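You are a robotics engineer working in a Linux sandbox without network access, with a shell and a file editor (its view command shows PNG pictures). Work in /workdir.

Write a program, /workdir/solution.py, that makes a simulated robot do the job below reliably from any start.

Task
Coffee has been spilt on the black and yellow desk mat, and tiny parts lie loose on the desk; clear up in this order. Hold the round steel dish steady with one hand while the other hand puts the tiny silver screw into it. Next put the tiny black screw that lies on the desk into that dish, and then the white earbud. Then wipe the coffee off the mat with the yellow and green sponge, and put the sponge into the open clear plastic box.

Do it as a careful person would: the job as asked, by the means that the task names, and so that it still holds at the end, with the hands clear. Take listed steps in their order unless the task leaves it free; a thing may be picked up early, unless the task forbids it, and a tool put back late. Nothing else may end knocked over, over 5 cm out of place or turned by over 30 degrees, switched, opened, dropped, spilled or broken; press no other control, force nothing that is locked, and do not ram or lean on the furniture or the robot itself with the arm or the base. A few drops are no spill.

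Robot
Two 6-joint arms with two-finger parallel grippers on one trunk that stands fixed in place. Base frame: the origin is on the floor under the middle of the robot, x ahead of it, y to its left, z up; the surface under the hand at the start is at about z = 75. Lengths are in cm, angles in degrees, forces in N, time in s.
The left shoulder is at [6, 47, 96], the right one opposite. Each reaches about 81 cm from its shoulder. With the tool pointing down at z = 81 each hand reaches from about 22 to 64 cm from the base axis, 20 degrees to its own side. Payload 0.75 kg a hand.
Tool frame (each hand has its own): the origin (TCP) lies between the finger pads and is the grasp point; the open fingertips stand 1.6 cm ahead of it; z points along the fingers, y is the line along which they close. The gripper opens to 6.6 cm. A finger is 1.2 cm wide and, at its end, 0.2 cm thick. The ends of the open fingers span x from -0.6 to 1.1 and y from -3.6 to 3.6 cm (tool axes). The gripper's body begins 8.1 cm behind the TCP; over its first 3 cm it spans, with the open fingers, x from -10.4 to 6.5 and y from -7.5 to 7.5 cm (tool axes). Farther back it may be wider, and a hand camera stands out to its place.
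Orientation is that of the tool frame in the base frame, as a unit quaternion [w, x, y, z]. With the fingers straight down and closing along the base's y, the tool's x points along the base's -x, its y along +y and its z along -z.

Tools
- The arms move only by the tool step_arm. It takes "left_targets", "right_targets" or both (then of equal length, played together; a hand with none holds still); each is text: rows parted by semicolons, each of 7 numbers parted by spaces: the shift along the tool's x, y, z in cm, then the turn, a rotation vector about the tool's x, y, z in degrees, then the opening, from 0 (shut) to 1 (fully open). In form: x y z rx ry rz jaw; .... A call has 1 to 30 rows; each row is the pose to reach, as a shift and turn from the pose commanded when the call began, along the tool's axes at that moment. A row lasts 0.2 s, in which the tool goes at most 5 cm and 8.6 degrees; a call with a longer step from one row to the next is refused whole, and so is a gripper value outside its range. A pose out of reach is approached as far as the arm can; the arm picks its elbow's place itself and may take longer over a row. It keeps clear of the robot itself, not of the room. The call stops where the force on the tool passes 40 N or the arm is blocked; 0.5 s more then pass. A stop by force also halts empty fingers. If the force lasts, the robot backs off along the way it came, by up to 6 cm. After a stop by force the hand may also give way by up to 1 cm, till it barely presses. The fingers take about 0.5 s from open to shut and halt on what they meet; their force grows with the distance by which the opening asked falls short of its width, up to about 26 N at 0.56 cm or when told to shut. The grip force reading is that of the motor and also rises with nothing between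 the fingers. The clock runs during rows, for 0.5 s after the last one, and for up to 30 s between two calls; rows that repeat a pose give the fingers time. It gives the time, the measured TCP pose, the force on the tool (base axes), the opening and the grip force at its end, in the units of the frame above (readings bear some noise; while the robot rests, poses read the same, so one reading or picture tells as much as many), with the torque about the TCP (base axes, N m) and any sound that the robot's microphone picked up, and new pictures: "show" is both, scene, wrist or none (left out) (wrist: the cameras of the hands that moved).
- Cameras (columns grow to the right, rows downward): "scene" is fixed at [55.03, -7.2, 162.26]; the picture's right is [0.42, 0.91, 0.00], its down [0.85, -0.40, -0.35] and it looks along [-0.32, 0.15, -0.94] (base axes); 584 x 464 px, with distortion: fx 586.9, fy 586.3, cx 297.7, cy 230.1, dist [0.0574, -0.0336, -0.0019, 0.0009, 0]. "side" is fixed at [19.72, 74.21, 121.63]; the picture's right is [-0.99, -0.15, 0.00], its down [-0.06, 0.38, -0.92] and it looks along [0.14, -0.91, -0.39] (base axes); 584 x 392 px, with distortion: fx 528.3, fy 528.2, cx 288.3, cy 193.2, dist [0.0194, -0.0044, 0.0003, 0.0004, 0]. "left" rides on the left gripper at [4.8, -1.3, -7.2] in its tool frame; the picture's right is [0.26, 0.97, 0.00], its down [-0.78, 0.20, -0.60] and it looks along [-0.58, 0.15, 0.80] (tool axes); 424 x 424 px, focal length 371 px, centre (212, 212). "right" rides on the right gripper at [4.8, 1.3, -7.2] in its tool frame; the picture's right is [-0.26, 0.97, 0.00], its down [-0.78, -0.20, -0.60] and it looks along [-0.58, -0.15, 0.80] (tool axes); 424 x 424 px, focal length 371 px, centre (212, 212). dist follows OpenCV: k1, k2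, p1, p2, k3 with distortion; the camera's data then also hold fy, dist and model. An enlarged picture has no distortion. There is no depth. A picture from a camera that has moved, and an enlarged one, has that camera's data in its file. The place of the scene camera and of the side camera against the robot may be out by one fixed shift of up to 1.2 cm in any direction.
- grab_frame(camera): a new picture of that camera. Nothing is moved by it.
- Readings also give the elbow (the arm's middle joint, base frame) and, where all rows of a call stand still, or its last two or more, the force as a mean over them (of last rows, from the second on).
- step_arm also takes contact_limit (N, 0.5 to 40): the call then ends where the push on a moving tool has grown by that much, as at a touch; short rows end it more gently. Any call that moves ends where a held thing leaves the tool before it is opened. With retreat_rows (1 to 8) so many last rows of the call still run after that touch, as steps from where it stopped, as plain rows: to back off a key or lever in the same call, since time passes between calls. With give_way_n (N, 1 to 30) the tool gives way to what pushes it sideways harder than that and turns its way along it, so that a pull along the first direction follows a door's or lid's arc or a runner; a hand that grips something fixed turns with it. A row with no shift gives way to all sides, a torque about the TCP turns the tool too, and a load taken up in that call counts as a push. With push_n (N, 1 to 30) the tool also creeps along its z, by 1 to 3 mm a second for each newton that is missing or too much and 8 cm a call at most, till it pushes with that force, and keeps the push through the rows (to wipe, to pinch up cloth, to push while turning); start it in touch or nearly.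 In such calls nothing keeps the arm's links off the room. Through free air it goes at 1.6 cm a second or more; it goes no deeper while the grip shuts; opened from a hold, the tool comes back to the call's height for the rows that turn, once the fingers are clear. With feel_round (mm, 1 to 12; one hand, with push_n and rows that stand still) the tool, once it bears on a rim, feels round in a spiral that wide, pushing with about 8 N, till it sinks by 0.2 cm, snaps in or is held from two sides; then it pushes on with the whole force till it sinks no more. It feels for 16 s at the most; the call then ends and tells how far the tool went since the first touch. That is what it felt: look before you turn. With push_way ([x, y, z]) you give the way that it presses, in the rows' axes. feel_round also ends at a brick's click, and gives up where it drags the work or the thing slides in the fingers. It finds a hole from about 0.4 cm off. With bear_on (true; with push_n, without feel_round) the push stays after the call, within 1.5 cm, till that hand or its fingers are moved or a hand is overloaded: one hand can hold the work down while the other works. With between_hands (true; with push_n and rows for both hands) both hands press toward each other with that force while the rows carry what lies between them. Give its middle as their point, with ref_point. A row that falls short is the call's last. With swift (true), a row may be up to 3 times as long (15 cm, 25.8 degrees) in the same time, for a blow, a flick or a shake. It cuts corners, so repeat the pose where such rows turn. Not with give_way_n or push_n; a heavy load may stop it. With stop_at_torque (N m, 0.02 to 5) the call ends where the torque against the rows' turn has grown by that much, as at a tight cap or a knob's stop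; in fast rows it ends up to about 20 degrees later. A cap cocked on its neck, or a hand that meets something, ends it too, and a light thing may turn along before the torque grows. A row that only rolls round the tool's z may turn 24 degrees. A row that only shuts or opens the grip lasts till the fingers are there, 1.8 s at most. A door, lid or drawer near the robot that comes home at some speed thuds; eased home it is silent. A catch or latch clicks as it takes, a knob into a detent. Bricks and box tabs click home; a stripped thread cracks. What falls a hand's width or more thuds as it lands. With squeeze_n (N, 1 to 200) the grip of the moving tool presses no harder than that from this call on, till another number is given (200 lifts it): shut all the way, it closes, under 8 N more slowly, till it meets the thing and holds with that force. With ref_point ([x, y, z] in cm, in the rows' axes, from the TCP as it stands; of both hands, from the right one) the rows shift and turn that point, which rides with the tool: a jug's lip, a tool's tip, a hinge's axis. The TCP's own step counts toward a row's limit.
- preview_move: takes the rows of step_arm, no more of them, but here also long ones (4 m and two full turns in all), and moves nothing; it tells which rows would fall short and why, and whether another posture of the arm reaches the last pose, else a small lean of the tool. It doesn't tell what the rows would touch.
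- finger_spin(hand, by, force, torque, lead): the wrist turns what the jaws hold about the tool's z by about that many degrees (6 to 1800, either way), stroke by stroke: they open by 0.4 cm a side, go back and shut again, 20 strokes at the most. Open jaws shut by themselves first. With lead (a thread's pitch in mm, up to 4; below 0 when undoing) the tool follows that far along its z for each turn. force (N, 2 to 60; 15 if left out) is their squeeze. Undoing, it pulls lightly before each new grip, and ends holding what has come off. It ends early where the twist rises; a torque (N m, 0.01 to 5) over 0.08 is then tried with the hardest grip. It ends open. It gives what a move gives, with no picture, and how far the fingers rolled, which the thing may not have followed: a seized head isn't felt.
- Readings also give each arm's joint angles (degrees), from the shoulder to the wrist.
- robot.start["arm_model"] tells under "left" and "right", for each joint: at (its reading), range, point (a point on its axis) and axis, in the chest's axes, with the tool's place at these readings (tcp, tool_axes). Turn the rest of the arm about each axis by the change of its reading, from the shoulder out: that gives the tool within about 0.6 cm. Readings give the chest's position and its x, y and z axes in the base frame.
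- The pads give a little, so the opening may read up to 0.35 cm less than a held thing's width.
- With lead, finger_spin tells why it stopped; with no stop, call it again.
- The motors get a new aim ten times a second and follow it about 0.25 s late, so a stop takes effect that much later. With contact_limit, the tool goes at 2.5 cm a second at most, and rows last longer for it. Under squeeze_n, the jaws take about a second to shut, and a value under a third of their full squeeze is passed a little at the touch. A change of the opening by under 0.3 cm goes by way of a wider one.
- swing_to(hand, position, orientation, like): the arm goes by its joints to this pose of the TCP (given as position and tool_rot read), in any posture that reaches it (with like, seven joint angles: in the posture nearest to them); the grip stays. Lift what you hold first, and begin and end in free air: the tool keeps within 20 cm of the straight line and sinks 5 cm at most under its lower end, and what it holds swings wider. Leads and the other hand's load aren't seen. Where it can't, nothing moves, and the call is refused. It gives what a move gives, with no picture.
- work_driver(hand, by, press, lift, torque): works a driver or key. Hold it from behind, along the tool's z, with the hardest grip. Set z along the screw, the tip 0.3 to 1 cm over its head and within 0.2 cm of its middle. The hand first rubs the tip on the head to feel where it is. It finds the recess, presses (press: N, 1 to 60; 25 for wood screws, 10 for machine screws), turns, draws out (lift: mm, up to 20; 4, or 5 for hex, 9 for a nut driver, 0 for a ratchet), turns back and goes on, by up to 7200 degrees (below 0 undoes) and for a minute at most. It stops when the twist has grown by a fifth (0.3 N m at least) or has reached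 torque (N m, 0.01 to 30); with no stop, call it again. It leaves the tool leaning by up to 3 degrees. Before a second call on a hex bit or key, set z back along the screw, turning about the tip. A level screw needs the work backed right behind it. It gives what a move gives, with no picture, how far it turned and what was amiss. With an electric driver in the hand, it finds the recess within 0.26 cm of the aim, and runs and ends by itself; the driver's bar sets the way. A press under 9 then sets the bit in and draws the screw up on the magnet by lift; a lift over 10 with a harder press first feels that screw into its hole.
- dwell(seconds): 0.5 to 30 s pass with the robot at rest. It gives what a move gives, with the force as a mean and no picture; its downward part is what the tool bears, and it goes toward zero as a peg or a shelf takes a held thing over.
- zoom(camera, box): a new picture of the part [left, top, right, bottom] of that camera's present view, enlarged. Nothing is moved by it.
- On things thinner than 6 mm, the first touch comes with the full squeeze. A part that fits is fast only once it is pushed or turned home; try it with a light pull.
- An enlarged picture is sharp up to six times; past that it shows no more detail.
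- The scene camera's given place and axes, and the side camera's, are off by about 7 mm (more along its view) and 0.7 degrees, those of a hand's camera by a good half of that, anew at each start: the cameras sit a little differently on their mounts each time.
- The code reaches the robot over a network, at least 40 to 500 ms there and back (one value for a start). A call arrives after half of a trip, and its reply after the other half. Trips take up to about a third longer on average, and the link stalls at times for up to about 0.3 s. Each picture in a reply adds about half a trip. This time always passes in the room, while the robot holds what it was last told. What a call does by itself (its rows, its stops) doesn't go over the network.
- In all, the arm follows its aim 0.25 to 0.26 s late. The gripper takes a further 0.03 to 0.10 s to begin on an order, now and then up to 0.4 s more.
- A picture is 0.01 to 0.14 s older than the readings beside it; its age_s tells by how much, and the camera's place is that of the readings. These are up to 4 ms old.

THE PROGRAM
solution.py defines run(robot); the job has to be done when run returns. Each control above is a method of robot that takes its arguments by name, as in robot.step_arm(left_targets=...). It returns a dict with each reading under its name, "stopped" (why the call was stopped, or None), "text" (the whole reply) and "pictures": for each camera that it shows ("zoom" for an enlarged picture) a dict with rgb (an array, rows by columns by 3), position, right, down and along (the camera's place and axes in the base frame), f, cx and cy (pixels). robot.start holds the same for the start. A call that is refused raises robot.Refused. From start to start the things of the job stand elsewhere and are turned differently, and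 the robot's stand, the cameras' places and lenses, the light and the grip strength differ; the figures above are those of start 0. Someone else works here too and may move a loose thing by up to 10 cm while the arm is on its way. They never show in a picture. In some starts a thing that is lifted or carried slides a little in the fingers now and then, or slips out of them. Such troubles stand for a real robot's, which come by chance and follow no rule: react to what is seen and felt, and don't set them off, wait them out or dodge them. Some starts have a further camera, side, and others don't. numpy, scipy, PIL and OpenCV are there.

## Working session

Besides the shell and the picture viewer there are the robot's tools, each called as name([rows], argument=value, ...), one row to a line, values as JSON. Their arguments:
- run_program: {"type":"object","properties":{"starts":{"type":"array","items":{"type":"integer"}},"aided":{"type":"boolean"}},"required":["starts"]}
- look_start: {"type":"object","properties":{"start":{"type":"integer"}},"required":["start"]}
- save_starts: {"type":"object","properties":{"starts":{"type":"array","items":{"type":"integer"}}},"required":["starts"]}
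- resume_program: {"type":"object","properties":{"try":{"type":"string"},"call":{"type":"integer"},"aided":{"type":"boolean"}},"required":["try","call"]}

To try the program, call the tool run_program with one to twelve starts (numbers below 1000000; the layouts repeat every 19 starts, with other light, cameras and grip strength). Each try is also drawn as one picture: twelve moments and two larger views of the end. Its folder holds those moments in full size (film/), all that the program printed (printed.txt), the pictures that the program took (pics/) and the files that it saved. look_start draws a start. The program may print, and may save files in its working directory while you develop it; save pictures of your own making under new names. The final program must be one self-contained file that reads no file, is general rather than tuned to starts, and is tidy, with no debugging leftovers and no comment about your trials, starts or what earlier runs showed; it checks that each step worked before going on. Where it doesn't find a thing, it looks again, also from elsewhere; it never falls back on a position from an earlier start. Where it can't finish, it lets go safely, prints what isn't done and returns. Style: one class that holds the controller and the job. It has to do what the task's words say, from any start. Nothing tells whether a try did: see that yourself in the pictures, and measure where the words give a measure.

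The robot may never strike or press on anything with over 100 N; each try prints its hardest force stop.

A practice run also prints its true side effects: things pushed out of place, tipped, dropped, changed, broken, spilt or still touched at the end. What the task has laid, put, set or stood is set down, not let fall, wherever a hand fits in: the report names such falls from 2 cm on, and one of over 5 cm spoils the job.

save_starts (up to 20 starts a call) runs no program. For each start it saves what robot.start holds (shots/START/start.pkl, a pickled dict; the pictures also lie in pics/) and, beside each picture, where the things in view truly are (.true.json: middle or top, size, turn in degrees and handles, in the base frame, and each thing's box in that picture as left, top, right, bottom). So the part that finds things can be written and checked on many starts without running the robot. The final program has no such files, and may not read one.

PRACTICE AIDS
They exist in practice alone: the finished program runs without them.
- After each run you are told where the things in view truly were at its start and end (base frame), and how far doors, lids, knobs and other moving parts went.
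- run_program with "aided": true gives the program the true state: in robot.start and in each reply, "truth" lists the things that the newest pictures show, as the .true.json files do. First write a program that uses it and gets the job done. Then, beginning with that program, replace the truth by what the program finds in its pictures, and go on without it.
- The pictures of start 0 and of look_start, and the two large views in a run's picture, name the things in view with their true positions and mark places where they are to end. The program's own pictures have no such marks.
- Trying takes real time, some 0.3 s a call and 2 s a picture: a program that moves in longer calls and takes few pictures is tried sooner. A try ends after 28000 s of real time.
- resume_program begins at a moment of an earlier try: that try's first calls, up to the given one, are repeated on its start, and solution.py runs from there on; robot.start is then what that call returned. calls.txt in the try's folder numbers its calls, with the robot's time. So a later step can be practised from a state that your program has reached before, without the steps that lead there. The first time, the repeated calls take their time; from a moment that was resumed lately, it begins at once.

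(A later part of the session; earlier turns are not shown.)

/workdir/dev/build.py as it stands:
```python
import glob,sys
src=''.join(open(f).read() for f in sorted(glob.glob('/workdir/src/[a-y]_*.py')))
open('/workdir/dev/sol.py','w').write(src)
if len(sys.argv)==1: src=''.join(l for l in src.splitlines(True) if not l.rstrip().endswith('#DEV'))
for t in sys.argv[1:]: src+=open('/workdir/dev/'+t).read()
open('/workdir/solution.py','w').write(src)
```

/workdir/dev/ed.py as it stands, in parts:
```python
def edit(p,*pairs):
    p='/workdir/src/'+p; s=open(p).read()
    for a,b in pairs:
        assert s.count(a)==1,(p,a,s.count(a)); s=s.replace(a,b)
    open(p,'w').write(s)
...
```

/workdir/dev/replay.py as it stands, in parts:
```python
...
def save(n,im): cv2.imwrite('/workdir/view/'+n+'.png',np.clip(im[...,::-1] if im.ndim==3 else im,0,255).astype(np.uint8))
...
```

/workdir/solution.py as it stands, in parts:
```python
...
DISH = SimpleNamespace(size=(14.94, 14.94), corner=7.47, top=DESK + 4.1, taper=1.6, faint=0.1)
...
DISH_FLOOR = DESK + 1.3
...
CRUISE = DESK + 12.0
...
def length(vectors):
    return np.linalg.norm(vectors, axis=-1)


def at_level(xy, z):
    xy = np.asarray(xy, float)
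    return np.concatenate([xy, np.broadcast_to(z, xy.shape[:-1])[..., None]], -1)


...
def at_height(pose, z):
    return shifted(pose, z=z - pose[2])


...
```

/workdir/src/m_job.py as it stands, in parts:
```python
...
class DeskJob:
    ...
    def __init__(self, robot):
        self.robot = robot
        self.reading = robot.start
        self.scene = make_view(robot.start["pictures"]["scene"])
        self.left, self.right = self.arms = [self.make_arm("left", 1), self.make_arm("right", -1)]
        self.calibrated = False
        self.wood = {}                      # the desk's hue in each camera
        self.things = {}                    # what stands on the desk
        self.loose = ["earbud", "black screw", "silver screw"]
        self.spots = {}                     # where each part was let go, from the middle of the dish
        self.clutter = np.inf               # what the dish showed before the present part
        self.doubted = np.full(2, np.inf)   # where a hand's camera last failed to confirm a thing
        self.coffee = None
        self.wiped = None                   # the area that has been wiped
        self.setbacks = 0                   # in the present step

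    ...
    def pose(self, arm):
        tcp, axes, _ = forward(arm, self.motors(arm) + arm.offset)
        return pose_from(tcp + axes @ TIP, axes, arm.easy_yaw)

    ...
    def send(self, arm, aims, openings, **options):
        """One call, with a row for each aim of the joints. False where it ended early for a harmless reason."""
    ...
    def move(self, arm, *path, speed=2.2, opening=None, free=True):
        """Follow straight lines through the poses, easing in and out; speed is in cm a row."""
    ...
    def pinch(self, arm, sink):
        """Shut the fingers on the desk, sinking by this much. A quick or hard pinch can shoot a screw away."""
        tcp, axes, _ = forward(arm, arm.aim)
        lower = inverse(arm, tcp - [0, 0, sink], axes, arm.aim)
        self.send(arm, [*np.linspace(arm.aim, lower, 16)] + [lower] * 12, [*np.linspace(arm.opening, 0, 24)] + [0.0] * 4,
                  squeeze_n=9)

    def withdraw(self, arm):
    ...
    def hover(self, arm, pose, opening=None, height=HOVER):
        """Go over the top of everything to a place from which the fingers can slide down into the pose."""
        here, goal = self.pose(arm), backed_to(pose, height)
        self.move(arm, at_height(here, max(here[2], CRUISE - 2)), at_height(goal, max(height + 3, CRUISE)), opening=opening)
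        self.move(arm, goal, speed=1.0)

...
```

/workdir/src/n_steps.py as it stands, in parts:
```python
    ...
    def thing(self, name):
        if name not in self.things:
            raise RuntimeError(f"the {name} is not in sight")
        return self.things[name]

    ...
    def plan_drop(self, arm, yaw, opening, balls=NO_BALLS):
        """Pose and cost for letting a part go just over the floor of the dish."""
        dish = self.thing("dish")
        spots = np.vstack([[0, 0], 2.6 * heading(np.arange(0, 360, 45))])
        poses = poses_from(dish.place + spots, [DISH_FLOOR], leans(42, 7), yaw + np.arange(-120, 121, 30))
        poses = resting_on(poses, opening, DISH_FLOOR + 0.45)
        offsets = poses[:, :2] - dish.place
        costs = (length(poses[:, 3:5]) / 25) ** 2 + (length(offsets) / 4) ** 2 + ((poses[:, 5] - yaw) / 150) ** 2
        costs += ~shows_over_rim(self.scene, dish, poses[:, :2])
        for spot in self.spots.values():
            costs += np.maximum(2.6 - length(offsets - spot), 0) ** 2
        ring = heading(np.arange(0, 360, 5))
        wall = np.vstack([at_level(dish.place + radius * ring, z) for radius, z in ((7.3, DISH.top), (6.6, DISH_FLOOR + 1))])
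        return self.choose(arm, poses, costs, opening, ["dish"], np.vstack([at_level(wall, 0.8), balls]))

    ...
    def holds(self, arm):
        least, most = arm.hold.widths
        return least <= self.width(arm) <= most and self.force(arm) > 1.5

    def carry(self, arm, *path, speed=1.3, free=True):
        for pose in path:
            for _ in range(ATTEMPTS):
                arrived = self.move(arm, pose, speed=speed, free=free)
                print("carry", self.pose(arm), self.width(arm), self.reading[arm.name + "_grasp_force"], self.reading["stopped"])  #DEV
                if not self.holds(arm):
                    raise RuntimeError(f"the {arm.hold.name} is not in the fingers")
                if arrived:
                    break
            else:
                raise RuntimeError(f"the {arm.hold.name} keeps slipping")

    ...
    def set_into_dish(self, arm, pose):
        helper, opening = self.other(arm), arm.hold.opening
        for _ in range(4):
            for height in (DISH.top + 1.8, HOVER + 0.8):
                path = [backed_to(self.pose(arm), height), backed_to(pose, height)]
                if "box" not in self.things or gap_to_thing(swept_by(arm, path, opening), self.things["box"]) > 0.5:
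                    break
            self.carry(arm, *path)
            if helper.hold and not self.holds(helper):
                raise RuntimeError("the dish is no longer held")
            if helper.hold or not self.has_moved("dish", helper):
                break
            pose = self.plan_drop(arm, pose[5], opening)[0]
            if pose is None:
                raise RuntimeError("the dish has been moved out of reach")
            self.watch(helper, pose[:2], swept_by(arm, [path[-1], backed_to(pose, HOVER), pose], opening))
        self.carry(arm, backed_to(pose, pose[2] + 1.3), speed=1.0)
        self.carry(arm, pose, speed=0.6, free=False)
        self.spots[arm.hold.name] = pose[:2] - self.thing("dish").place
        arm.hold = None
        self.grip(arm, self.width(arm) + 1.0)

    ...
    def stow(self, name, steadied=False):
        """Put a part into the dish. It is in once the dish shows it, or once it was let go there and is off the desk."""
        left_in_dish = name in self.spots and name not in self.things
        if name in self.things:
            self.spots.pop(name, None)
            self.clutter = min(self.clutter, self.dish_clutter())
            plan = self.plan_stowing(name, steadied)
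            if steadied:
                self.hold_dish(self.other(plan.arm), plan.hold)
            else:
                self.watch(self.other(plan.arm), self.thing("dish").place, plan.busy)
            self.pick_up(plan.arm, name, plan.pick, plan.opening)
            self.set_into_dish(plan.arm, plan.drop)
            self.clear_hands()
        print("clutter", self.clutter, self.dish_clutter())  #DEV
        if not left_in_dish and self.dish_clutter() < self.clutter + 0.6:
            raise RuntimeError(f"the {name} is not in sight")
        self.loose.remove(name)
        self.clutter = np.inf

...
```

```bash
cd /workdir/dev; cp -r ../src ../cache/src_037; cat > e40.py <<'EOF'
from ed import edit
edit('m_job.py',
('''        self.send(arm, [*np.linspace(arm.aim, lower, 16)] + [lower] * 12, [*np.linspace(arm.opening, 0, 24)] + [0.0] * 4,
                  squeeze_n=9)
''','''        aims = [*np.linspace(arm.aim, lower, 16)] + [lower] * 12
        self.send(arm, aims, [*np.linspace(arm.opening, 0, 24)] + [0.0] * 4, squeeze_n=9)
'''),
('''        self.move(arm, at_height(here, max(here[2], CRUISE - 2)), at_height(goal, max(height + 3, CRUISE)), opening=opening)
''','''        path = at_height(here, max(here[2], CRUISE - 2)), at_height(goal, max(height + 3, CRUISE))
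        self.move(arm, *path, opening=opening)
'''),
("# where each part was let go, from the middle of the dish","# where parts left the fingers over the dish, from its middle"))
edit('n_steps.py',
('''        wall = np.vstack([at_level(dish.place + radius * ring, z) for radius, z in ((7.3, DISH.top), (6.6, DISH_FLOOR + 1))])
''','''        levels = (7.3, DISH.top), (6.6, DISH_FLOOR + 1)
        wall = np.vstack([at_level(dish.place + radius * ring, z) for radius, z in levels])
'''),
('''    def carry(self, arm, *path, speed=1.3, free=True):
''','''    def note_spot(self, arm):
        """Remember where a thing leaves the fingers, if that is over the dish."""
        spot = self.pose(arm)[:2] - self.thing("dish").place
        if length(spot) < DISH.corner:
            self.spots[arm.hold.name] = spot

    def carry(self, arm, *path, speed=1.3, free=True):
'''),
('''                if not self.holds(arm):
                    raise RuntimeError(f"the {arm.hold.name} is not in the fingers")
''','''                if not self.holds(arm):
                    self.note_spot(arm)
                    raise RuntimeError(f"the {arm.hold.name} is not in the fingers")
'''),
('''        self.spots[arm.hold.name] = pose[:2] - self.thing("dish").place
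        arm.hold = None
''','''        self.note_spot(arm)
        arm.hold = None
'''),
('''"""Put a part into the dish. It is in once the dish shows it, or once it was let go there and is off the desk."""''',
 '''"""Put a part into the dish. It is in once the dish shows it, or once it was left there and is off the desk."""'''))
EOF
python3 e40.py; python3 build.py; awk 'length>120{print FILENAME": "FNR}' ../solution.py; python3 -m pyflakes ../solution.py; grep -n "DEV\|truth\|open(" ../solution.py; wc -l ../solution.py
python3 - <<'EOF'
import ast,re
s=open('/workdir/solution.py').read()
t=ast.parse(s)
names=[n.name for n in ast.walk(t) if isinstance(n,ast.FunctionDef)]+[x.id for n in t.body if isinstance(n,ast.Assign) for x in n.targets if isinstance(x,ast.Name)]
print([n for n in names if len(re.findall(r'\b'+n+r'\b',s))<2])
EOF
```

```text
1391 ../solution.py
['__init__']
python3.13: No module named pyflakes
```

run_program(starts=[1007,1008,1009,1010,1011,1012,1013,1014,1015,1016,1017,1018])

```text
start 1007: the program ran to its end; ended at 429 s after 164 calls; force stops 0; side effects: none; picture: runs/038_start1007/film.png
truly, at the start (base frame, cm): steel parts dish middle [35.8, -5.2, 77.1], turned -88.0 degrees; case screw middle [32.3, 5.0, 75.3], turned -10.0 degrees; parts dish top [35.8, -5.2, 76.4], turned -88.0 degrees; case screw middle [45.9, 0.1, 75.3], turned -25.0 degrees; earbud middle [48.0, -6.5, 76.1], turned -28.0 degrees; sponge middle [37.9, 14.1, 76.6]; screw tub top [50.0, 11.0, 75.4], turned -90.0 degrees; parts box middle [50.0, 11.0, 78.0], turned -90.0 degrees; video adapter cover middle [34.3, 42.9, 77.6], turned -37.0 degrees; opened home computer middle [45.3, 51.0, 78.9], turned -37.0 degrees; soldering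 station switch middle [68.7, 4.6, 82.0], turned to -0.0 degrees (shut 0.0, open 44.0); soldering iron middle [62.2, -7.8, 78.8], turned -90.0 degrees; temperature dial middle [68.8, 6.6, 78.1], turned to 0.0 degrees (shut 0.0, open 270.0); iron cord middle [69.7, 15.1, 75.5]
truly, at the end (base frame, cm): steel parts dish middle [35.6, -5.2, 77.1], turned -85.0 degrees; case screw middle [36.1, -5.6, 76.7], turned -35.0 degrees; parts dish top [35.6, -5.2, 76.4], turned -85.0 degrees; case screw middle [38.0, -6.6, 76.7], turned 29.0 degrees; earbud middle [33.3, -7.5, 77.5], turned -28.0 degrees; sponge middle [50.1, 10.5, 77.0]; screw tub top [50.0, 11.0, 75.4], turned -90.0 degrees; video adapter cover middle [34.3, 42.9, 77.6], turned -37.0 degrees; opened home computer middle [45.3, 51.0, 78.9], turned -37.0 degrees; desk mat middle [49.9, 65.0, 75.1], turned -90.0 degrees; memory chip middle [57.9, -48.9, 75.3], turned -102.0 degrees; memory chip middle [58.4, -43.8, 75.3], turned -66.0 degrees; solder wick middle [59.4, -38.6, 75.4], turned -115.0 degrees; memory chip middle [62.2, -46.2, 75.3], turned -128.0 degrees
truly, parts that move: soldering station switch turns from 0 (shut) to 44 (open) degrees: -0 at the start, -0 to -0 on the way, -0 at the end; temperature dial turns from 0 (shut) to 270 (open) degrees: 0 at the start, 0 to 0 on the way, 0 at the end; right key slides from 0 (shut) to 4 (open) mm: -0 at the start, -0 to -0 on the way, -0 at the end; down key slides from 0 (shut) to 4 (open) mm: -0 at the start, -0 to -0 on the way, -0 at the end; left key slides from 0 (shut) to 4 (open) mm: -0 at the start, -0 to -0 on the way, -0 at the end
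The desk is cleared.

start 1008: the program ran to its end; ended at 375 s after 166 calls; force stops 0; side effects: none; picture: runs/038_start1008/film.png
truly, at the start (base frame, cm): steel parts dish middle [45.0, -12.1, 77.1], turned -92.0 degrees; case screw middle [41.7, -1.5, 75.3], turned 115.0 degrees; parts dish top [45.0, -12.1, 76.4], turned -92.0 degrees; case screw middle [44.4, 8.4, 75.3], turned -78.0 degrees; earbud middle [38.0, -25.0, 76.1], turned -45.0 degrees; sponge middle [43.8, 15.7, 76.6]; screw tub top [55.0, 11.0, 75.4], turned -90.0 degrees; parts box middle [55.0, 11.0, 78.0], turned -90.0 degrees; video adapter cover middle [39.3, 42.9, 77.6], turned -37.0 degrees
truly, at the end (base frame, cm): steel parts dish middle [45.7, -12.0, 77.1], turned -98.0 degrees; case screw middle [44.7, -11.7, 76.7], turned 136.0 degrees; parts dish top [45.7, -12.0, 76.4], turned -98.0 degrees; case screw middle [43.9, -12.9, 76.7], turned -54.0 degrees; earbud middle [47.6, -10.3, 77.5], turned -38.0 degrees; sponge middle [55.1, 10.1, 77.0]; screw tub top [55.0, 11.0, 75.4], turned -90.0 degrees; video adapter cover middle [39.3, 42.9, 77.6], turned -37.0 degrees; opened home computer middle [50.3, 51.0, 78.9], turned -37.0 degrees; desk mat middle [54.9, 65.0, 75.1], turned -90.0 degrees; memory chip middle [62.9, -48.9, 75.3], turned -102.0 degrees; memory chip middle [63.4, -43.8, 75.3], turned -66.0 degrees
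truly, parts that move: soldering station switch turns from 0 (shut) to 44 (open) degrees: -0 at the start, -0 to -0 on the way, -0 at the end; temperature dial turns from 0 (shut) to 270 (open) degrees: 0 at the start, 0 to 0 on the way, 0 at the end; right key slides from 0 (shut) to 4 (open) mm: -0 at the start, -0 to -0 on the way, -0 at the end; down key slides from 0 (shut) to 4 (open) mm: -0 at the start, -0 to -0 on the way, -0 at the end; left key slides from 0 (shut) to 4 (open) mm: -0 at the start, -0 to -0 on the way, -0 at the end
The desk is cleared.

start 1009: the program ran to its end; ended at 396 s after 165 calls; force stops 0; side effects: none; picture: runs/038_start1009/film.png
truly, at the start (base frame, cm): steel parts dish middle [41.0, -4.0, 77.1], turned -90.0 degrees; case screw middle [31.7, 4.6, 75.3], turned -114.0 degrees; parts dish top [41.0, -4.0, 76.4], turned -90.0 degrees; case screw middle [38.4, 5.7, 75.3], turned -122.0 degrees; earbud middle [37.6, -14.8, 76.1], turned 36.0 degrees; sponge middle [39.2, 13.9, 76.6]; screw tub top [50.0, 11.0, 75.4], turned -90.0 degrees; parts box middle [50.0, 11.0, 78.0], turned -90.0 degrees; soldering iron middle [62.2, -7.8, 78.8], turned -90.0 degrees; iron stand middle [62.2, -8.2, 77.3], turned -90.0 degrees; circuit board middle [60.6, -23.2, 76.0], turned -86.0 degrees; soldering station switch middle [68.7, 4.6, 82.0], turned to -0.0 degrees (shut 0.0, open 44.0); video adapter cover middle [34.3, 42.9, 77.6], turned -37.0 degrees; circuit board middle [60.6, -32.2, 76.0], turned -114.0 degrees; temperature dial middle [68.8, 6.6, 78.1], turned to 0.0 degrees (shut 0.0, open 270.0); circuit board middle [68.4, -24.6, 76.0], turned -59.0 degrees
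truly, at the end (base frame, cm): steel parts dish middle [41.0, -4.0, 77.1], turned -90.0 degrees; case screw middle [41.5, -4.8, 76.7], turned -55.0 degrees; parts dish top [41.0, -4.0, 76.4], turned -90.0 degrees; case screw middle [38.8, -1.9, 76.7], turned 152.0 degrees; earbud middle [39.1, -5.7, 77.5], turned 37.0 degrees; sponge middle [50.0, 10.0, 77.0]; screw tub top [50.0, 10.8, 75.4], turned -91.0 degrees; opened home computer middle [45.3, 51.0, 78.9], turned -37.0 degrees; desk mat middle [49.9, 65.0, 75.1], turned -90.0 degrees; memory chip middle [57.9, -48.9, 75.3], turned -102.0 degrees; memory chip middle [58.4, -43.8, 75.3], turned -66.0 degrees; solder wick middle [59.5, -38.5, 75.4], turned -115.0 degrees; memory chip middle [62.2, -46.2, 75.3], turned -128.0 degrees; circuit board middle [60.6, -32.2, 76.0], turned -114.0 degrees
truly, parts that move: soldering station switch turns from 0 (shut) to 44 (open) degrees: -0 at the start, -0 to -0 on the way, -0 at the end; temperature dial turns from 0 (shut) to 270 (open) degrees: 0 at the start, 0 to 0 on the way, 0 at the end; right key slides from 0 (shut) to 4 (open) mm: -0 at the start, -0 to -0 on the way, -0 at the end; down key slides from 0 (shut) to 4 (open) mm: -0 at the start, -0 to -0 on the way, -0 at the end; left key slides from 0 (shut) to 4 (open) mm: -0 at the start, -0 to -0 on the way, -0 at the end
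The desk is cleared.

start 1010: the program ran to its end; ended at 586 s after 235 calls; force stops 0; side effects: none; picture: runs/038_start1010/film.png
truly, at the start (base frame, cm): steel parts dish middle [41.0, 1.0, 77.1], turned -90.0 degrees; case screw middle [35.0, 10.5, 75.3], turned 150.0 degrees; parts dish top [41.0, 1.0, 76.4], turned -90.0 degrees; case screw middle [41.8, 12.3, 75.3], turned -38.0 degrees; earbud middle [37.8, -12.5, 76.1], turned 61.0 degrees; sponge middle [36.6, 18.9, 76.6]; screw tub top [50.0, 16.0, 75.4], turned -90.0 degrees; parts box middle [50.0, 16.0, 78.0], turned -90.0 degrees; soldering iron middle [62.2, -2.8, 78.8], turned -90.0 degrees; iron stand middle [62.2, -3.3, 77.3], turned -90.0 degrees; circuit board middle [60.6, -18.2, 76.0], turned -86.0 degrees; soldering station switch middle [68.7, 9.6, 82.0], turned to -0.0 degrees (shut 0.0, open 44.0); circuit board middle [60.6, -27.2, 76.0], turned -114.0 degrees; temperature dial middle [68.8, 11.6, 78.1], turned to 0.0 degrees (shut 0.0, open 270.0); opened home computer middle [45.3, 56.0, 78.9], turned -37.0 degrees; circuit board middle [68.4, -19.6, 76.0], turned -59.0 degrees
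truly, at the end (base frame, cm): steel parts dish middle [41.0, 1.0, 77.1], turned -91.0 degrees; case screw middle [41.0, 1.0, 76.7], turned 153.0 degrees; parts dish top [41.0, 1.0, 76.4], turned -91.0 degrees; case screw middle [41.3, 3.2, 76.7], turned -38.0 degrees; earbud middle [39.5, -0.7, 77.5], turned 57.0 degrees; sponge middle [50.1, 15.6, 77.0]; screw tub top [50.0, 16.0, 75.4], turned -90.0 degrees; memory chip middle [57.9, -43.9, 75.3], turned -102.0 degrees; memory chip middle [58.4, -38.8, 75.3], turned -66.0 degrees; desk mat middle [49.9, 70.0, 75.1], turned -90.0 degrees; memory chip middle [62.2, -41.2, 75.3], turned -128.0 degrees; solder wick middle [59.4, -33.6, 75.4], turned -115.0 degrees
truly, parts that move: soldering station switch turns from 0 (shut) to 44 (open) degrees: -0 at the start, -0 to -0 on the way, -0 at the end; temperature dial turns from 0 (shut) to 270 (open) degrees: 0 at the start, 0 to 0 on the way, 0 at the end; right key slides from 0 (shut) to 4 (open) mm: -0 at the start, -0 to -0 on the way, -0 at the end; down key slides from 0 (shut) to 4 (open) mm: -0 at the start, -0 to -0 on the way, -0 at the end
Setback: the fingers missed the earbud
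The desk is cleared.

start 1011: the program ran to its end; ended at 486 s after 166 calls; force stops 0; side effects: none; picture: runs/038_start1011/film.png
truly, at the start (base frame, cm): steel parts dish middle [41.0, -4.0, 77.1], turned -90.0 degrees; case screw middle [31.3, -4.7, 75.3], turned -169.0 degrees; parts dish top [41.0, -4.0, 76.4], turned -90.0 degrees; case screw middle [32.7, 6.2, 75.3], turned -137.0 degrees; earbud middle [53.4, -20.7, 76.1], turned -121.0 degrees; sponge middle [38.1, 13.4, 76.6]; screw tub top [50.0, 11.0, 75.4], turned -90.0 degrees; parts box middle [50.0, 11.0, 78.0], turned -90.0 degrees; soldering iron middle [62.2, -7.8, 78.8], turned -90.0 degrees; circuit board middle [60.6, -23.2, 76.0], turned -86.0 degrees; video adapter cover middle [34.3, 42.9, 77.6], turned -37.0 degrees; iron stand middle [62.2, -8.3, 77.3], turned -90.0 degrees; circuit board middle [60.6, -32.2, 76.0], turned -114.0 degrees; opened home computer middle [45.3, 51.0, 78.9], turned -37.0 degrees; circuit board middle [68.4, -24.6, 76.0], turned -59.0 degrees; soldering station switch middle [68.7, 4.6, 82.0], turned to -0.0 degrees (shut 0.0, open 44.0)
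truly, at the end (base frame, cm): steel parts dish middle [41.5, -3.7, 77.1], turned -95.0 degrees; case screw middle [42.7, -2.9, 76.6], turned -116.0 degrees; parts dish top [41.5, -3.7, 76.4], turned -95.0 degrees; case screw middle [40.7, -4.4, 76.7], turned -140.0 degrees; earbud middle [39.4, -5.6, 77.5], turned -122.0 degrees; sponge middle [49.9, 10.7, 77.0]; screw tub top [50.0, 11.0, 75.4], turned -90.0 degrees; video adapter cover middle [34.3, 42.9, 77.6], turned -37.0 degrees; opened home computer middle [45.3, 51.0, 78.9], turned -37.0 degrees; desk mat middle [49.9, 65.0, 75.1], turned -90.0 degrees; memory chip middle [57.9, -48.9, 75.3], turned -102.0 degrees; memory chip middle [58.4, -43.8, 75.3], turned -66.0 degrees; solder wick middle [59.4, -38.6, 75.4], turned -115.0 degrees; memory chip middle [62.2, -46.2, 75.3], turned -128.0 degrees
truly, parts that move: soldering station switch turns from 0 (shut) to 44 (open) degrees: -0 at the start, -0 to -0 on the way, -0 at the end; right key slides from 0 (shut) to 4 (open) mm: -0 at the start, -0 to -0 on the way, -0 at the end; down key slides from 0 (shut) to 4 (open) mm: -0 at the start, -0 to -0 on the way, -0 at the end; temperature dial turns from 0 (shut) to 270 (open) degrees: 0 at the start, 0 to 0 on the way, 0 at the end; left key slides from 0 (shut) to 4 (open) mm: -0 at the start, -0 to -0 on the way, -0 at the end; fan rotor turns from 0 (shut) to 360 (open) degrees: 0 at the start, 0 to 0 on the way, 0 at the end
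The desk is cleared.

start 1012: the program ran to its end; ended at 443 s after 166 calls; force stops 0; side effects: none; picture: runs/038_start1012/film.png
truly, at the start (base frame, cm): steel parts dish middle [45.6, -8.4, 77.1], turned -106.0 degrees; case screw middle [36.7, 10.9, 75.3], turned -149.0 degrees; parts dish top [45.6, -8.4, 76.4], turned -106.0 degrees; case screw middle [43.2, 11.6, 75.3], turned 24.0 degrees; earbud middle [32.1, -13.3, 76.1], turned 22.0 degrees; sponge middle [38.9, 19.6, 76.6]; screw tub top [50.0, 16.0, 75.4], turned -90.0 degrees; parts box middle [50.0, 16.0, 78.0], turned -90.0 degrees; opened home computer middle [45.3, 56.0, 78.9], turned -37.0 degrees; soldering station switch middle [68.7, 9.6, 82.0], turned to -0.0 degrees (shut 0.0, open 44.0); right key middle [73.7, 37.5, 77.6], slid to -0.0 (shut 0.0, open 0.4); iron cord middle [69.7, 20.1, 75.5]; down key middle [73.8, 39.4, 77.6], slid to -0.0 (shut 0.0, open 0.4); left key middle [73.9, 41.3, 77.6], slid to -0.0 (shut 0.0, open 0.4); temperature dial middle [68.8, 11.6, 78.1], turned to 0.0 degrees (shut 0.0, open 270.0); end key middle [75.5, 37.3, 77.8], slid to -0.0 (shut 0.0, open 0.4)
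truly, at the end (base frame, cm): steel parts dish middle [45.4, -8.7, 77.1], turned -103.0 degrees; case screw middle [45.1, -8.1, 76.7], turned 161.0 degrees; parts dish top [45.4, -8.7, 76.4], turned -103.0 degrees; case screw middle [43.5, -8.6, 76.7], turned -35.0 degrees; earbud middle [47.2, -6.8, 77.5], turned 23.0 degrees; sponge middle [49.9, 15.7, 77.0]; screw tub top [50.0, 16.0, 75.4], turned -90.0 degrees; opened home computer middle [45.3, 56.0, 78.9], turned -37.0 degrees; memory chip middle [57.9, -43.9, 75.3], turned -102.0 degrees; memory chip middle [58.4, -38.8, 75.3], turned -66.0 degrees; desk mat middle [49.9, 70.0, 75.1], turned -90.0 degrees; memory chip middle [62.2, -41.2, 75.3], turned -128.0 degrees; solder wick middle [59.4, -33.6, 75.4], turned -115.0 degrees; copy socket lever middle [66.7, -55.4, 80.4], turned to 0.0 degrees (shut 0.0, open 80.0)
truly, parts that move: soldering station switch turns from 0 (shut) to 44 (open) degrees: -0 at the start, -0 to -0 on the way, -0 at the end; right key slides from 0 (shut) to 4 (open) mm: -0 at the start, -0 to -0 on the way, -0 at the end; down key slides from 0 (shut) to 4 (open) mm: -0 at the start, -0 to -0 on the way, -0 at the end; left key slides from 0 (shut) to 4 (open) mm: -0 at the start, -0 to -0 on the way, -0 at the end; temperature dial turns from 0 (shut) to 270 (open) degrees: 0 at the start, 0 to 0 on the way, 0 at the end; end key slides from 0 (shut) to 4 (open) mm: -0 at the start, -0 to -0 on the way, -0 at the end; copy socket lever turns from 0 (shut) to 80 (open) degrees: 0 at the start, 0 to 0 on the way, 0 at the end
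The desk is cleared.

start 1013: the program ran to its end; ended at 430 s after 165 calls; force stops 0; side effects: none; picture: runs/038_start1013/film.png
truly, at the start (base frame, cm): steel parts dish middle [39.4, -7.8, 77.1], turned 160.0 degrees; case screw middle [38.7, 6.8, 75.3], turned 47.0 degrees; parts dish top [39.4, -7.8, 76.4], turned 160.0 degrees; case screw middle [32.3, 7.8, 75.3], turned -134.0 degrees; earbud middle [38.2, -20.1, 76.1], turned -75.0 degrees; sponge middle [37.3, 14.7, 76.6]; screw tub top [50.0, 11.0, 75.4], turned -90.0 degrees; parts box middle [50.0, 11.0, 78.0], turned -90.0 degrees; soldering iron middle [62.2, -7.8, 78.8], turned -90.0 degrees; iron stand middle [62.2, -8.2, 77.3], turned -90.0 degrees; circuit board middle [60.6, -23.2, 76.0], turned -86.0 degrees; video adapter cover middle [34.3, 42.9, 77.6], turned -37.0 degrees; soldering station switch middle [68.7, 4.6, 82.0], turned to -0.0 degrees (shut 0.0, open 44.0); circuit board middle [60.6, -32.2, 76.0], turned -114.0 degrees; temperature dial middle [68.8, 6.6, 78.1], turned to 0.0 degrees (shut 0.0, open 270.0); circuit board middle [68.4, -24.6, 76.0], turned -59.0 degrees
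truly, at the end (base frame, cm): steel parts dish middle [39.9, -7.6, 77.1], turned 155.0 degrees; case screw middle [38.8, -7.0, 76.7], turned 142.0 degrees; parts dish top [39.9, -7.6, 76.4], turned 155.0 degrees; case screw middle [40.4, -10.1, 76.7], turned -141.0 degrees; earbud middle [37.2, -10.0, 77.5], turned -75.0 degrees; sponge middle [50.0, 10.1, 77.0]; screw tub top [50.0, 11.0, 75.4], turned -90.0 degrees; video adapter cover middle [34.3, 42.9, 77.6], turned -37.0 degrees; opened home computer middle [45.3, 51.0, 78.9], turned -37.0 degrees; desk mat middle [49.9, 65.0, 75.1], turned -90.0 degrees; memory chip middle [57.9, -48.9, 75.3], turned -102.0 degrees; memory chip middle [58.4, -43.8, 75.3], turned -66.0 degrees; solder wick middle [59.5, -38.5, 75.4], turned -115.0 degrees; memory chip middle [62.2, -46.2, 75.3], turned -128.0 degrees
truly, parts that move: soldering station switch turns from 0 (shut) to 44 (open) degrees: -0 at the start, -0 to -0 on the way, -0 at the end; temperature dial turns from 0 (shut) to 270 (open) degrees: 0 at the start, 0 to 0 on the way, 0 at the end; right key slides from 0 (shut) to 4 (open) mm: -0 at the start, -0 to -0 on the way, -0 at the end; down key slides from 0 (shut) to 4 (open) mm: -0 at the start, -0 to -0 on the way, -0 at the end; left key slides from 0 (shut) to 4 (open) mm: -0 at the start, -0 to -0 on the way, -0 at the end
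The desk is cleared.

start 1014: the program ran to its end; ended at 505 s after 233 calls; force stops 0; side effects: none; picture: runs/038_start1014/film.png
truly, at the start (base frame, cm): steel parts dish middle [43.9, -9.6, 77.1], turned -146.0 degrees; case screw middle [38.4, 7.6, 75.3], turned -45.0 degrees; parts dish top [43.9, -9.6, 76.4], turned -146.0 degrees; case screw middle [34.7, 5.3, 75.3], turned 81.0 degrees; earbud middle [34.9, -25.6, 76.1], turned -151.0 degrees; sponge middle [35.1, 14.2, 76.6]; screw tub top [50.0, 11.0, 75.4], turned -90.0 degrees; parts box middle [50.0, 11.0, 78.0], turned -90.0 degrees; video adapter cover middle [34.3, 42.9, 77.6], turned -37.0 degrees; opened home computer middle [45.3, 51.0, 78.9], turned -37.0 degrees; soldering station switch middle [68.7, 4.6, 82.0], turned to -0.0 degrees (shut 0.0, open 44.0); temperature dial middle [68.8, 6.6, 78.1], turned to 0.0 degrees (shut 0.0, open 270.0); iron cord middle [69.7, 15.1, 75.5]; soldering iron middle [62.2, -7.8, 78.8], turned -90.0 degrees
truly, at the end (base frame, cm): steel parts dish middle [44.2, -9.5, 77.1], turned -149.0 degrees; case screw middle [44.5, -9.5, 76.7], turned -10.0 degrees; parts dish top [44.2, -9.5, 76.4], turned -149.0 degrees; case screw middle [45.9, -11.1, 76.7], turned 53.0 degrees; earbud middle [42.2, -11.4, 77.5], turned -151.0 degrees; sponge middle [50.0, 10.8, 77.0]; screw tub top [50.0, 11.0, 75.4], turned -90.0 degrees; video adapter cover middle [34.3, 42.9, 77.6], turned -37.0 degrees; opened home computer middle [45.3, 51.0, 78.9], turned -37.0 degrees; desk mat middle [49.9, 65.0, 75.1], turned -90.0 degrees; memory chip middle [57.9, -48.9, 75.3], turned -102.0 degrees; memory chip middle [58.4, -43.8, 75.3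], turned -66.0 degrees; solder wick middle [59.5, -38.5, 75.4], turned -115.0 degrees; memory chip middle [62.2, -46.2, 75.3], turned -128.0 degrees; circuit board middle [60.6, -32.2, 76.0], turned -114.0 degrees
truly, parts that move: soldering station switch turns from 0 (shut) to 44 (open) degrees: -0 at the start, -0 to -0 on the way, -0 at the end; temperature dial turns from 0 (shut) to 270 (open) degrees: 0 at the start, 0 to 0 on the way, 0 at the end; right key slides from 0 (shut) to 4 (open) mm: -0 at the start, -0 to -0 on the way, -0 at the end; down key slides from 0 (shut) to 4 (open) mm: -0 at the start, -0 to -0 on the way, -0 at the end; left key slides from 0 (shut) to 4 (open) mm: -0 at the start, -0 to -0 on the way, -0 at the end; fan rotor turns from 0 (shut) to 360 (open) degrees: 0 at the start, 0 to 0 on the way, 0 at the end; second ctrl key slides from 0 (shut) to 4 (open) mm: -0 at the start, -0 to -0 on the way, -0 at the end
Setback: the fingers missed the earbud
The desk is cleared.

start 1015: the program ran to its end; ended at 388 s after 165 calls; force stops 0; side effects: none; picture: runs/038_start1015/film.png
truly, at the start (base frame, cm): steel parts dish middle [41.0, -4.0, 77.1], turned -90.0 degrees; case screw middle [31.4, 3.6, 75.3], turned -51.0 degrees; parts dish top [41.0, -4.0, 76.4], turned -90.0 degrees; case screw middle [43.3, 5.8, 75.3], turned -31.0 degrees; earbud middle [39.6, -19.0, 76.1], turned 117.0 degrees; sponge middle [35.0, 13.1, 76.6]; screw tub top [50.0, 11.0, 75.4], turned -90.0 degrees; parts box middle [50.0, 11.0, 78.0], turned -90.0 degrees; soldering iron middle [62.2, -7.8, 78.8], turned -90.0 degrees; iron stand middle [62.2, -8.3, 77.3], turned -90.0 degrees; circuit board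 middle [60.6, -23.2, 76.0], turned -86.0 degrees; video adapter cover middle [34.3, 42.9, 77.6], turned -37.0 degrees; soldering station switch middle [68.7, 4.6, 82.0], turned to -0.0 degrees (shut 0.0, open 44.0); circuit board middle [60.6, -32.2, 76.0], turned -114.0 degrees
truly, at the end (base frame, cm): steel parts dish middle [40.6, -4.3, 77.1], turned -86.0 degrees; case screw middle [41.3, -4.3, 76.7], turned -49.0 degrees; parts dish top [40.6, -4.3, 76.4], turned -86.0 degrees; case screw middle [40.9, -1.2, 76.7], turned -46.0 degrees; earbud middle [38.7, -6.1, 77.5], turned 116.0 degrees; sponge middle [49.9, 10.4, 77.0]; screw tub top [50.0, 11.0, 75.4], turned -90.0 degrees; video adapter cover middle [34.3, 42.9, 77.6], turned -37.0 degrees; opened home computer middle [45.3, 51.0, 78.9], turned -37.0 degrees; desk mat middle [49.9, 65.0, 75.1], turned -90.0 degrees; memory chip middle [57.9, -48.9, 75.3], turned -102.0 degrees; memory chip middle [58.4, -43.8, 75.3], turned -66.0 degrees; solder wick middle [59.4, -38.6, 75.4], turned -115.0 degrees; memory chip middle [62.2, -46.2, 75.3], turned -128.0 degrees
truly, parts that move: soldering station switch turns from 0 (shut) to 44 (open) degrees: -0 at the start, -0 to -0 on the way, -0 at the end; right key slides from 0 (shut) to 4 (open) mm: -0 at the start, -0 to -0 on the way, -0 at the end; down key slides from 0 (shut) to 4 (open) mm: -0 at the start, -0 to -0 on the way, -0 at the end; temperature dial turns from 0 (shut) to 270 (open) degrees: 0 at the start, 0 to 0 on the way, 0 at the end; left key slides from 0 (shut) to 4 (open) mm: -0 at the start, -0 to -0 on the way, -0 at the end
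The desk is cleared.

start 1016: the program ran to its end; ended at 371 s after 165 calls; force stops 0; side effects: none; picture: runs/038_start1016/film.png
truly, at the start (base frame, cm): steel parts dish middle [41.0, -4.0, 77.1], turned -90.0 degrees; case screw middle [38.4, 6.8, 75.3], turned 74.0 degrees; parts dish top [41.0, -4.0, 76.4], turned -90.0 degrees; case screw middle [42.1, 5.8, 75.3], turned -83.0 degrees; earbud middle [51.5, -14.3, 76.1], turned 85.0 degrees; sponge middle [34.0, 15.2, 76.6]; screw tub top [49.5, 12.2, 75.4], turned 0.0 degrees; soldering iron middle [62.2, -7.8, 78.8], turned -90.0 degrees; parts box middle [49.5, 12.2, 78.0], turned 0.0 degrees; circuit board middle [60.6, -23.2, 76.0], turned -86.0 degrees; iron stand middle [62.2, -8.2, 77.3], turned -90.0 degrees; video adapter cover middle [34.3, 42.9, 77.6], turned -37.0 degrees; circuit board middle [60.6, -32.2, 76.0], turned -114.0 degrees
truly, at the end (base frame, cm): steel parts dish middle [41.0, -4.1, 77.1], turned -91.0 degrees; case screw middle [40.7, -3.8, 76.7], turned 144.0 degrees; parts dish top [41.0, -4.1, 76.4], turned -91.0 degrees; case screw middle [39.4, -3.5, 76.7], turned -59.0 degrees; earbud middle [39.1, -6.0, 77.5], turned 86.0 degrees; sponge middle [50.3, 12.2, 77.0]; screw tub top [49.5, 12.3, 75.4], turned -1.0 degrees; video adapter cover middle [34.3, 42.9, 77.6], turned -37.0 degrees; opened home computer middle [45.3, 51.0, 78.9], turned -37.0 degrees; desk mat middle [49.9, 65.0, 75.1], turned -90.0 degrees; memory chip middle [57.9, -48.9, 75.3], turned -102.0 degrees; memory chip middle [58.4, -43.8, 75.3], turned -66.0 degrees; solder wick middle [59.5, -38.5, 75.4], turned -115.0 degrees; memory chip middle [62.2, -46.2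, 75.3], turned -128.0 degrees; circuit board middle [60.6, -32.2, 76.0], turned -114.0 degrees
truly, parts that move: soldering station switch turns from 0 (shut) to 44 (open) degrees: -0 at the start, -0 to -0 on the way, -0 at the end; right key slides from 0 (shut) to 4 (open) mm: -0 at the start, -0 to -0 on the way, -0 at the end; temperature dial turns from 0 (shut) to 270 (open) degrees: 0 at the start, 0 to 0 on the way, 0 at the end; down key slides from 0 (shut) to 4 (open) mm: -0 at the start, -0 to -0 on the way, -0 at the end; left key slides from 0 (shut) to 4 (open) mm: -0 at the start, -0 to -0 on the way, -0 at the end; fume fan switch turns from 0 (shut) to 44 (open) degrees: -0 at the start, -0 to -0 on the way, -0 at the end; fan rotor turns from 0 (shut) to 360 (open) degrees: 0 at the start, 0 to 0 on the way, 0 at the end
The desk is cleared.

start 1017: the program ran to its end; ended at 405 s after 166 calls; force stops 0; side effects: none; picture: runs/038_start1017/film.png
truly, at the start (base frame, cm): steel parts dish middle [41.0, -4.0, 77.1], turned -90.0 degrees; case screw middle [35.2, 6.9, 75.3], turned -30.0 degrees; parts dish top [41.0, -4.0, 76.4], turned -90.0 degrees; case screw middle [42.9, 8.7, 75.3], turned 175.0 degrees; earbud middle [43.2, -19.1, 76.1], turned -99.0 degrees; sponge middle [36.2, 13.1, 76.6]; screw tub top [50.0, 11.0, 75.4], turned -90.0 degrees; parts box middle [50.0, 11.0, 78.0], turned -90.0 degrees; opened home computer middle [45.3, 51.0, 78.9], turned -37.0 degrees; soldering station switch middle [68.7, 4.6, 82.0], turned to -0.0 degrees (shut 0.0, open 44.0); iron cord middle [69.7, 15.1, 75.5]; temperature dial middle [68.8, 6.6, 78.1], turned to 0.0 degrees (shut 0.0, open 270.0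); right key middle [73.6, 32.5, 77.6], slid to -0.0 (shut 0.0, open 0.4); soldering iron middle [62.2, -7.8, 78.8], turned -90.0 degrees; down key middle [73.8, 34.4, 77.6], slid to -0.0 (shut 0.0, open 0.4); left key middle [73.9, 36.3, 77.6], slid to -0.0 (shut 0.0, open 0.4)
truly, at the end (base frame, cm): steel parts dish middle [41.0, -4.1, 77.1], turned -91.0 degrees; case screw middle [40.9, -5.0, 76.6], turned -95.0 degrees; parts dish top [41.0, -4.1, 76.4], turned -91.0 degrees; case screw middle [38.3, -1.8, 76.7], turned 141.0 degrees; earbud middle [38.9, -6.1, 77.5], turned -99.0 degrees; sponge middle [50.1, 10.4, 77.0]; screw tub top [50.0, 11.0, 75.4], turned -90.0 degrees; opened home computer middle [45.3, 51.0, 78.9], turned -37.0 degrees; desk mat middle [49.9, 65.0, 75.1], turned -90.0 degrees; memory chip middle [57.9, -48.9, 75.3], turned -102.0 degrees; memory chip middle [58.4, -43.8, 75.3], turned -66.0 degrees; solder wick middle [59.5, -38.5, 75.4], turned -115.0 degrees; memory chip middle [62.2, -46.2, 75.3], turned -128.0 degrees; circuit board middle [60.6, -32.2, 76.0], turned -114.0 degrees
truly, parts that move: soldering station switch turns from 0 (shut) to 44 (open) degrees: -0 at the start, -0 to -0 on the way, -0 at the end; temperature dial turns from 0 (shut) to 270 (open) degrees: 0 at the start, 0 to 0 on the way, 0 at the end; right key slides from 0 (shut) to 4 (open) mm: -0 at the start, -0 to -0 on the way, -0 at the end; down key slides from 0 (shut) to 4 (open) mm: -0 at the start, -0 to -0 on the way, -0 at the end; left key slides from 0 (shut) to 4 (open) mm: -0 at the start, -0 to -0 on the way, -0 at the end
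The desk is cleared.

start 1018: the program ran to its end; ended at 389 s after 165 calls; force stops 0; side effects: none; picture: runs/038_start1018/film.png
truly, at the start (base frame, cm): steel parts dish middle [41.0, -4.0, 77.1], turned -90.0 degrees; case screw middle [37.3, 7.3, 75.3], turned -98.0 degrees; parts dish top [41.0, -4.0, 76.4], turned -90.0 degrees; case screw middle [40.5, 5.6, 75.3], turned -9.0 degrees; earbud middle [41.3, -19.5, 76.1], turned 106.0 degrees; sponge middle [36.5, 13.1, 76.6]; screw tub top [50.0, 11.0, 75.4], turned -90.0 degrees; video adapter cover middle [34.3, 42.9, 77.6], turned -37.0 degrees; parts box middle [50.0, 11.0, 78.0], turned -90.0 degrees; opened home computer middle [45.3, 51.0, 78.9], turned -37.0 degrees; soldering iron middle [62.2, -7.8, 78.8], turned -90.0 degrees; iron stand middle [62.2, -8.2, 77.3], turned -90.0 degrees; circuit board middle [60.6, -23.2, 76.0], turned -86.0 degrees; soldering station switch middle [68.7, 4.6, 82.0], turned to -0.0 degrees (shut 0.0, open 44.0); iron cord middle [69.7, 15.1, 75.5]; circuit board middle [60.6, -32.2, 76.0], turned -114.0 degrees
truly, at the end (base frame, cm): steel parts dish middle [41.0, -4.0, 77.1], turned -90.0 degrees; case screw middle [41.5, -4.5, 76.7], turned -40.0 degrees; parts dish top [41.0, -4.0, 76.4], turned -90.0 degrees; case screw middle [41.6, -1.4, 76.7], turned -31.0 degrees; earbud middle [38.8, -6.0, 77.5], turned 107.0 degrees; sponge middle [50.0, 10.6, 77.0]; screw tub top [50.0, 11.0, 75.4], turned -90.0 degrees; video adapter cover middle [34.3, 42.9, 77.6], turned -37.0 degrees; opened home computer middle [45.3, 51.0, 78.9], turned -37.0 degrees; desk mat middle [49.9, 65.0, 75.1], turned -90.0 degrees; memory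 chip middle [57.9, -48.9, 75.3], turned -102.0 degrees; memory chip middle [58.4, -43.8, 75.3], turned -66.0 degrees; solder wick middle [59.5, -38.5, 75.4], turned -115.0 degrees; memory chip middle [62.2, -46.2, 75.3], turned -128.0 degrees; circuit board middle [60.6, -32.2, 76.0], turned -114.0 degrees
truly, parts that move: soldering station switch turns from 0 (shut) to 44 (open) degrees: -0 at the start, -0 to -0 on the way, -0 at the end; right key slides from 0 (shut) to 4 (open) mm: -0 at the start, -0 to -0 on the way, -0 at the end; down key slides from 0 (shut) to 4 (open) mm: -0 at the start, -0 to -0 on the way, -0 at the end; left key slides from 0 (shut) to 4 (open) mm: -0 at the start, -0 to -0 on the way, -0 at the end; temperature dial turns from 0 (shut) to 270 (open) degrees: 0 at the start, 0 to 0 on the way, 0 at the end
The desk is cleared.
```

```bash
cd /workdir/runs; ls 038_start1010 038_start1010/film; ls 038_start1010/pics | tr '\n' ' '; echo; cut -c1-200 038_start1010/calls.txt | sed -n 100,130p
```

```text
038_start1010:
calls.txt
film
film.png
pics
printed.txt
solution.py

038_start1010/film:
00_0s.png
01_26s.png
02_51s.png
03_77s.png
04_102s.png
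05_147s.png
06_200s.png
07_251s.png
08_315s.png
09_393s.png
10_494s.png
11_586s.png
000_left.json 000_left.png 000_right.json 000_right.png 000_scene.json 000_scene.png 000_side.json 000_side.png 006_left.json 006_left.png 011_left.json 011_left.png 015_left.json 015_left.png 019_left.json 019_left.png 023_left.json 023_left.png 027_left.json 027_left.png 031_left.json 031_left.png 035_left.json 035_left.png 040_right.json 040_right.png 045_right.json 045_right.png 049_right.json 049_right.png 053_right.json 053_right.png 057_right.json 057_right.png 061_right.json 061_right.png 065_right.json 065_right.png 069_right.json 069_right.png 072_zoom.json 072_zoom.png 073_zoom.json 073_zoom.png 074_zoom.json 074_zoom.png 075_zoom.json 075_zoom.png 076_zoom.json 076_zoom.png 077_zoom.json 077_zoom.png 078_zoom.json 078_zoom.png 079_zoom.json 079_zoom.png 081_zoom.json 081_zoom.png 085_zoom.json 085_zoom.png 086_right.json 086_right.png 093_left.json 093_left.png 111_zoom.json 111_zoom.png 112_zoom.json 112_zoom.png 114_zoom.json 114_zoom.png 115_zoom.json 115_zoom.png 120_zoom.json 120_zoom.png 121_right.json 121_right.png 122_left.json 122_left.png 129_zoom.json 129_zoom.png 130_right.json 130_right.png 138_zoom.json 138_zoom.png 139_zoom.json 139_zoom.png 140_zoom.json 140_zoom.png 141_zoom.json 141_zoom.png 146_zoom.json 146_zoom.png 147_left.json 147_left.png 149_right.json 149_right.png 159_left.json 159_left.png 163_left.json 163_left.png 166_left.json 166_left.png 169_left.json 169_left.png 173_left.json 173_left.png 176_left.json 176_left.png 179_left.json 179_left.png 183_left.json 183_left.png 187_right.json 187_right.png 190_right.json 190_right.png 194_right.json 194_right.png 197_right.json 197_right.png 200_right.json 200_right.png 204_right.json 204_right.png 207_right.json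 207_right.png 210_right.json 210_right.png 212_zoom.json 212_zoom.png 213_zoom.json 213_zoom.png 214_zoom.json 214_zoom.png 215_zoom.json 215_zoom.png 216_zoom.json 216_zoom.png 217_zoom.json 217_zoom.png 218_zoom.json 218_zoom.png 219_zoom.json 219_zoom.png 221_zoom.json 221_zoom.png 225_zoom.json 225_zoom.png 226_left.json 226_left.png 227_right.json 227_right.png 234_zoom.json 234_zoom.png 235_left.json 235_left.png 243_zoom.json 243_zoom.png 244_zoom.json 244_zoom.png 248_left.json 248_left.png 266_zoom.json 266_zoom.png 267_right.json 267_right.png 268_zoom.json 268_zoom.png 269_right.json 269_right.png 276_left.json 276_left.png 
100 257.8 s zoom
101 258.3 s grab_frame
102 260.7 s step_arm
103 263.0 s step_arm
104 264.6 s step_arm
105 267.7 s step_arm
106 274.4 s step_arm
107 279.9 s step_arm
108 280.3 s zoom
109 280.9 s zoom
110 281.5 s zoom
111 282.0 s zoom
112 288.2 s step_arm
113 293.5 s step_arm
114 296.2 s step_arm
115 296.5 s zoom
116 297.1 s grab_frame
117 297.7 s grab_frame
118 300.6 s step_arm
119 302.9 s step_arm
120 306.9 s step_arm
121 312.2 s step_arm
122 315.5 s step_arm
123 321.4 s step_arm
124 324.7 s step_arm
125 326.1 s dwell
126 326.5 s grab_frame
127 332.1 s step_arm
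128 333.4 s dwell
129 333.8 s grab_frame
130 337.3 s step_arm
```

View /workdir/runs/038_start1010/film.png

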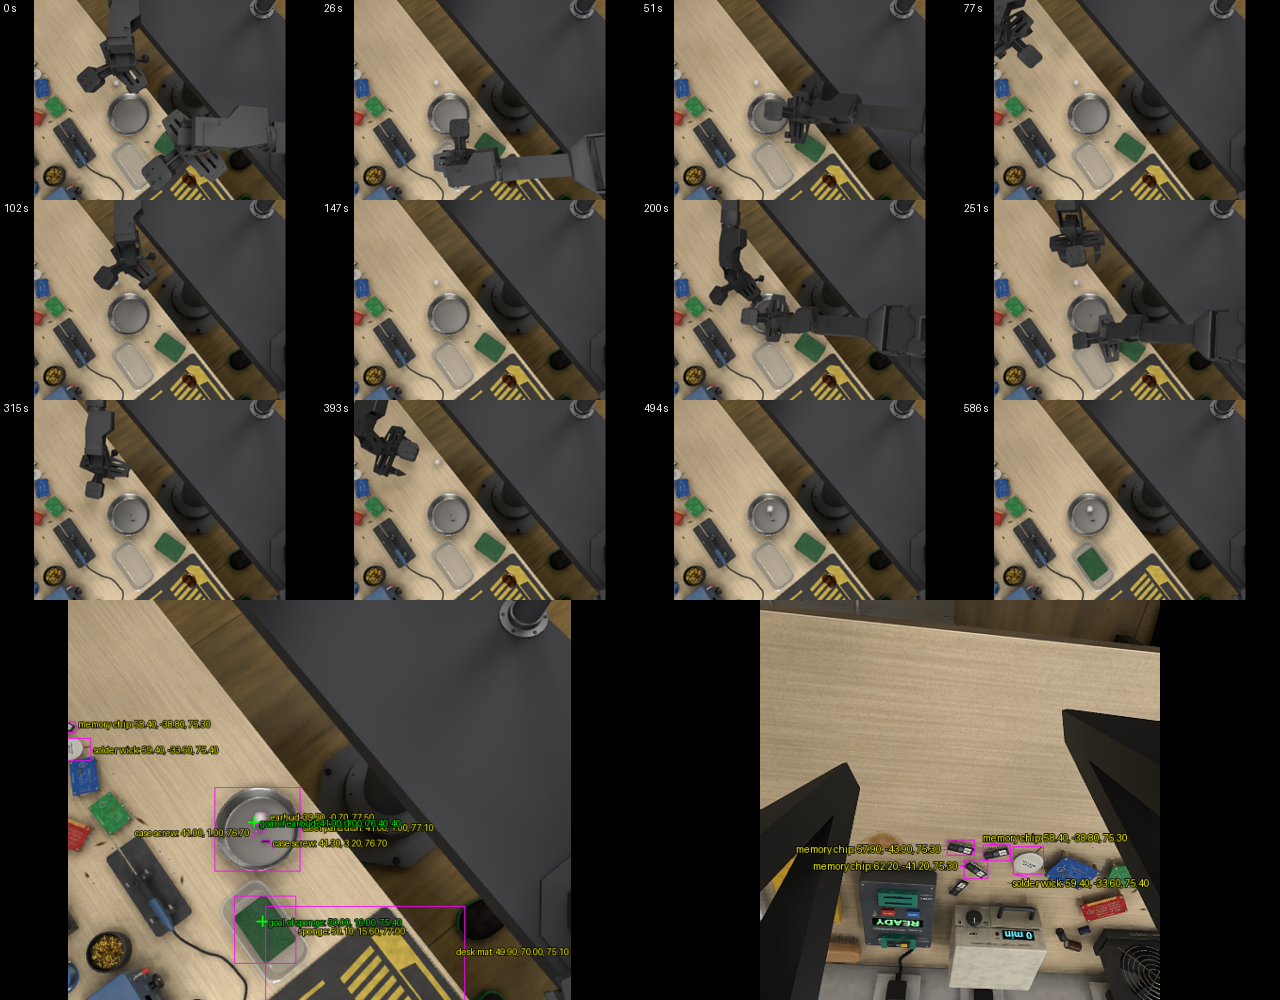

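```bash
cd /workdir/runs; ls 038_start1014/pics | grep png | tr '\n' ' ' | cut -c600-1300; python3 - <<'EOF'
from PIL import Image
import glob
def f(r,n): return Image.open(glob.glob(f'/workdir/runs/{r}/pics/{n}.png')[0]).convert('RGB').resize((424,424))
ims=[f('038_start1010',n) for n in ('146_zoom','149_right','225_zoom','227_right')]
W=Image.new('RGB',(424*4,424))
for i,m in enumerate(ims): W.paste(m,(424*i,0))
W.save('/workdir/view/a.png')
EOF
```

```text
4_right.png 154_left.png 158_left.png 161_left.png 164_left.png 168_left.png 171_left.png 174_left.png 178_left.png 182_right.png 185_right.png 189_right.png 192_right.png 195_right.png 199_right.png 202_right.png 205_right.png 207_zoom.png 208_zoom.png 209_zoom.png 210_zoom.png 211_zoom.png 212_zoom.png 213_zoom.png 215_zoom.png 219_zoom.png 220_left.png 221_right.png 228_zoom.png 229_left.png 237_zoom.png 238_zoom.png 242_left.png 260_zoom.png 261_right.png 262_zoom.png 263_right.png 270_left.png 
```

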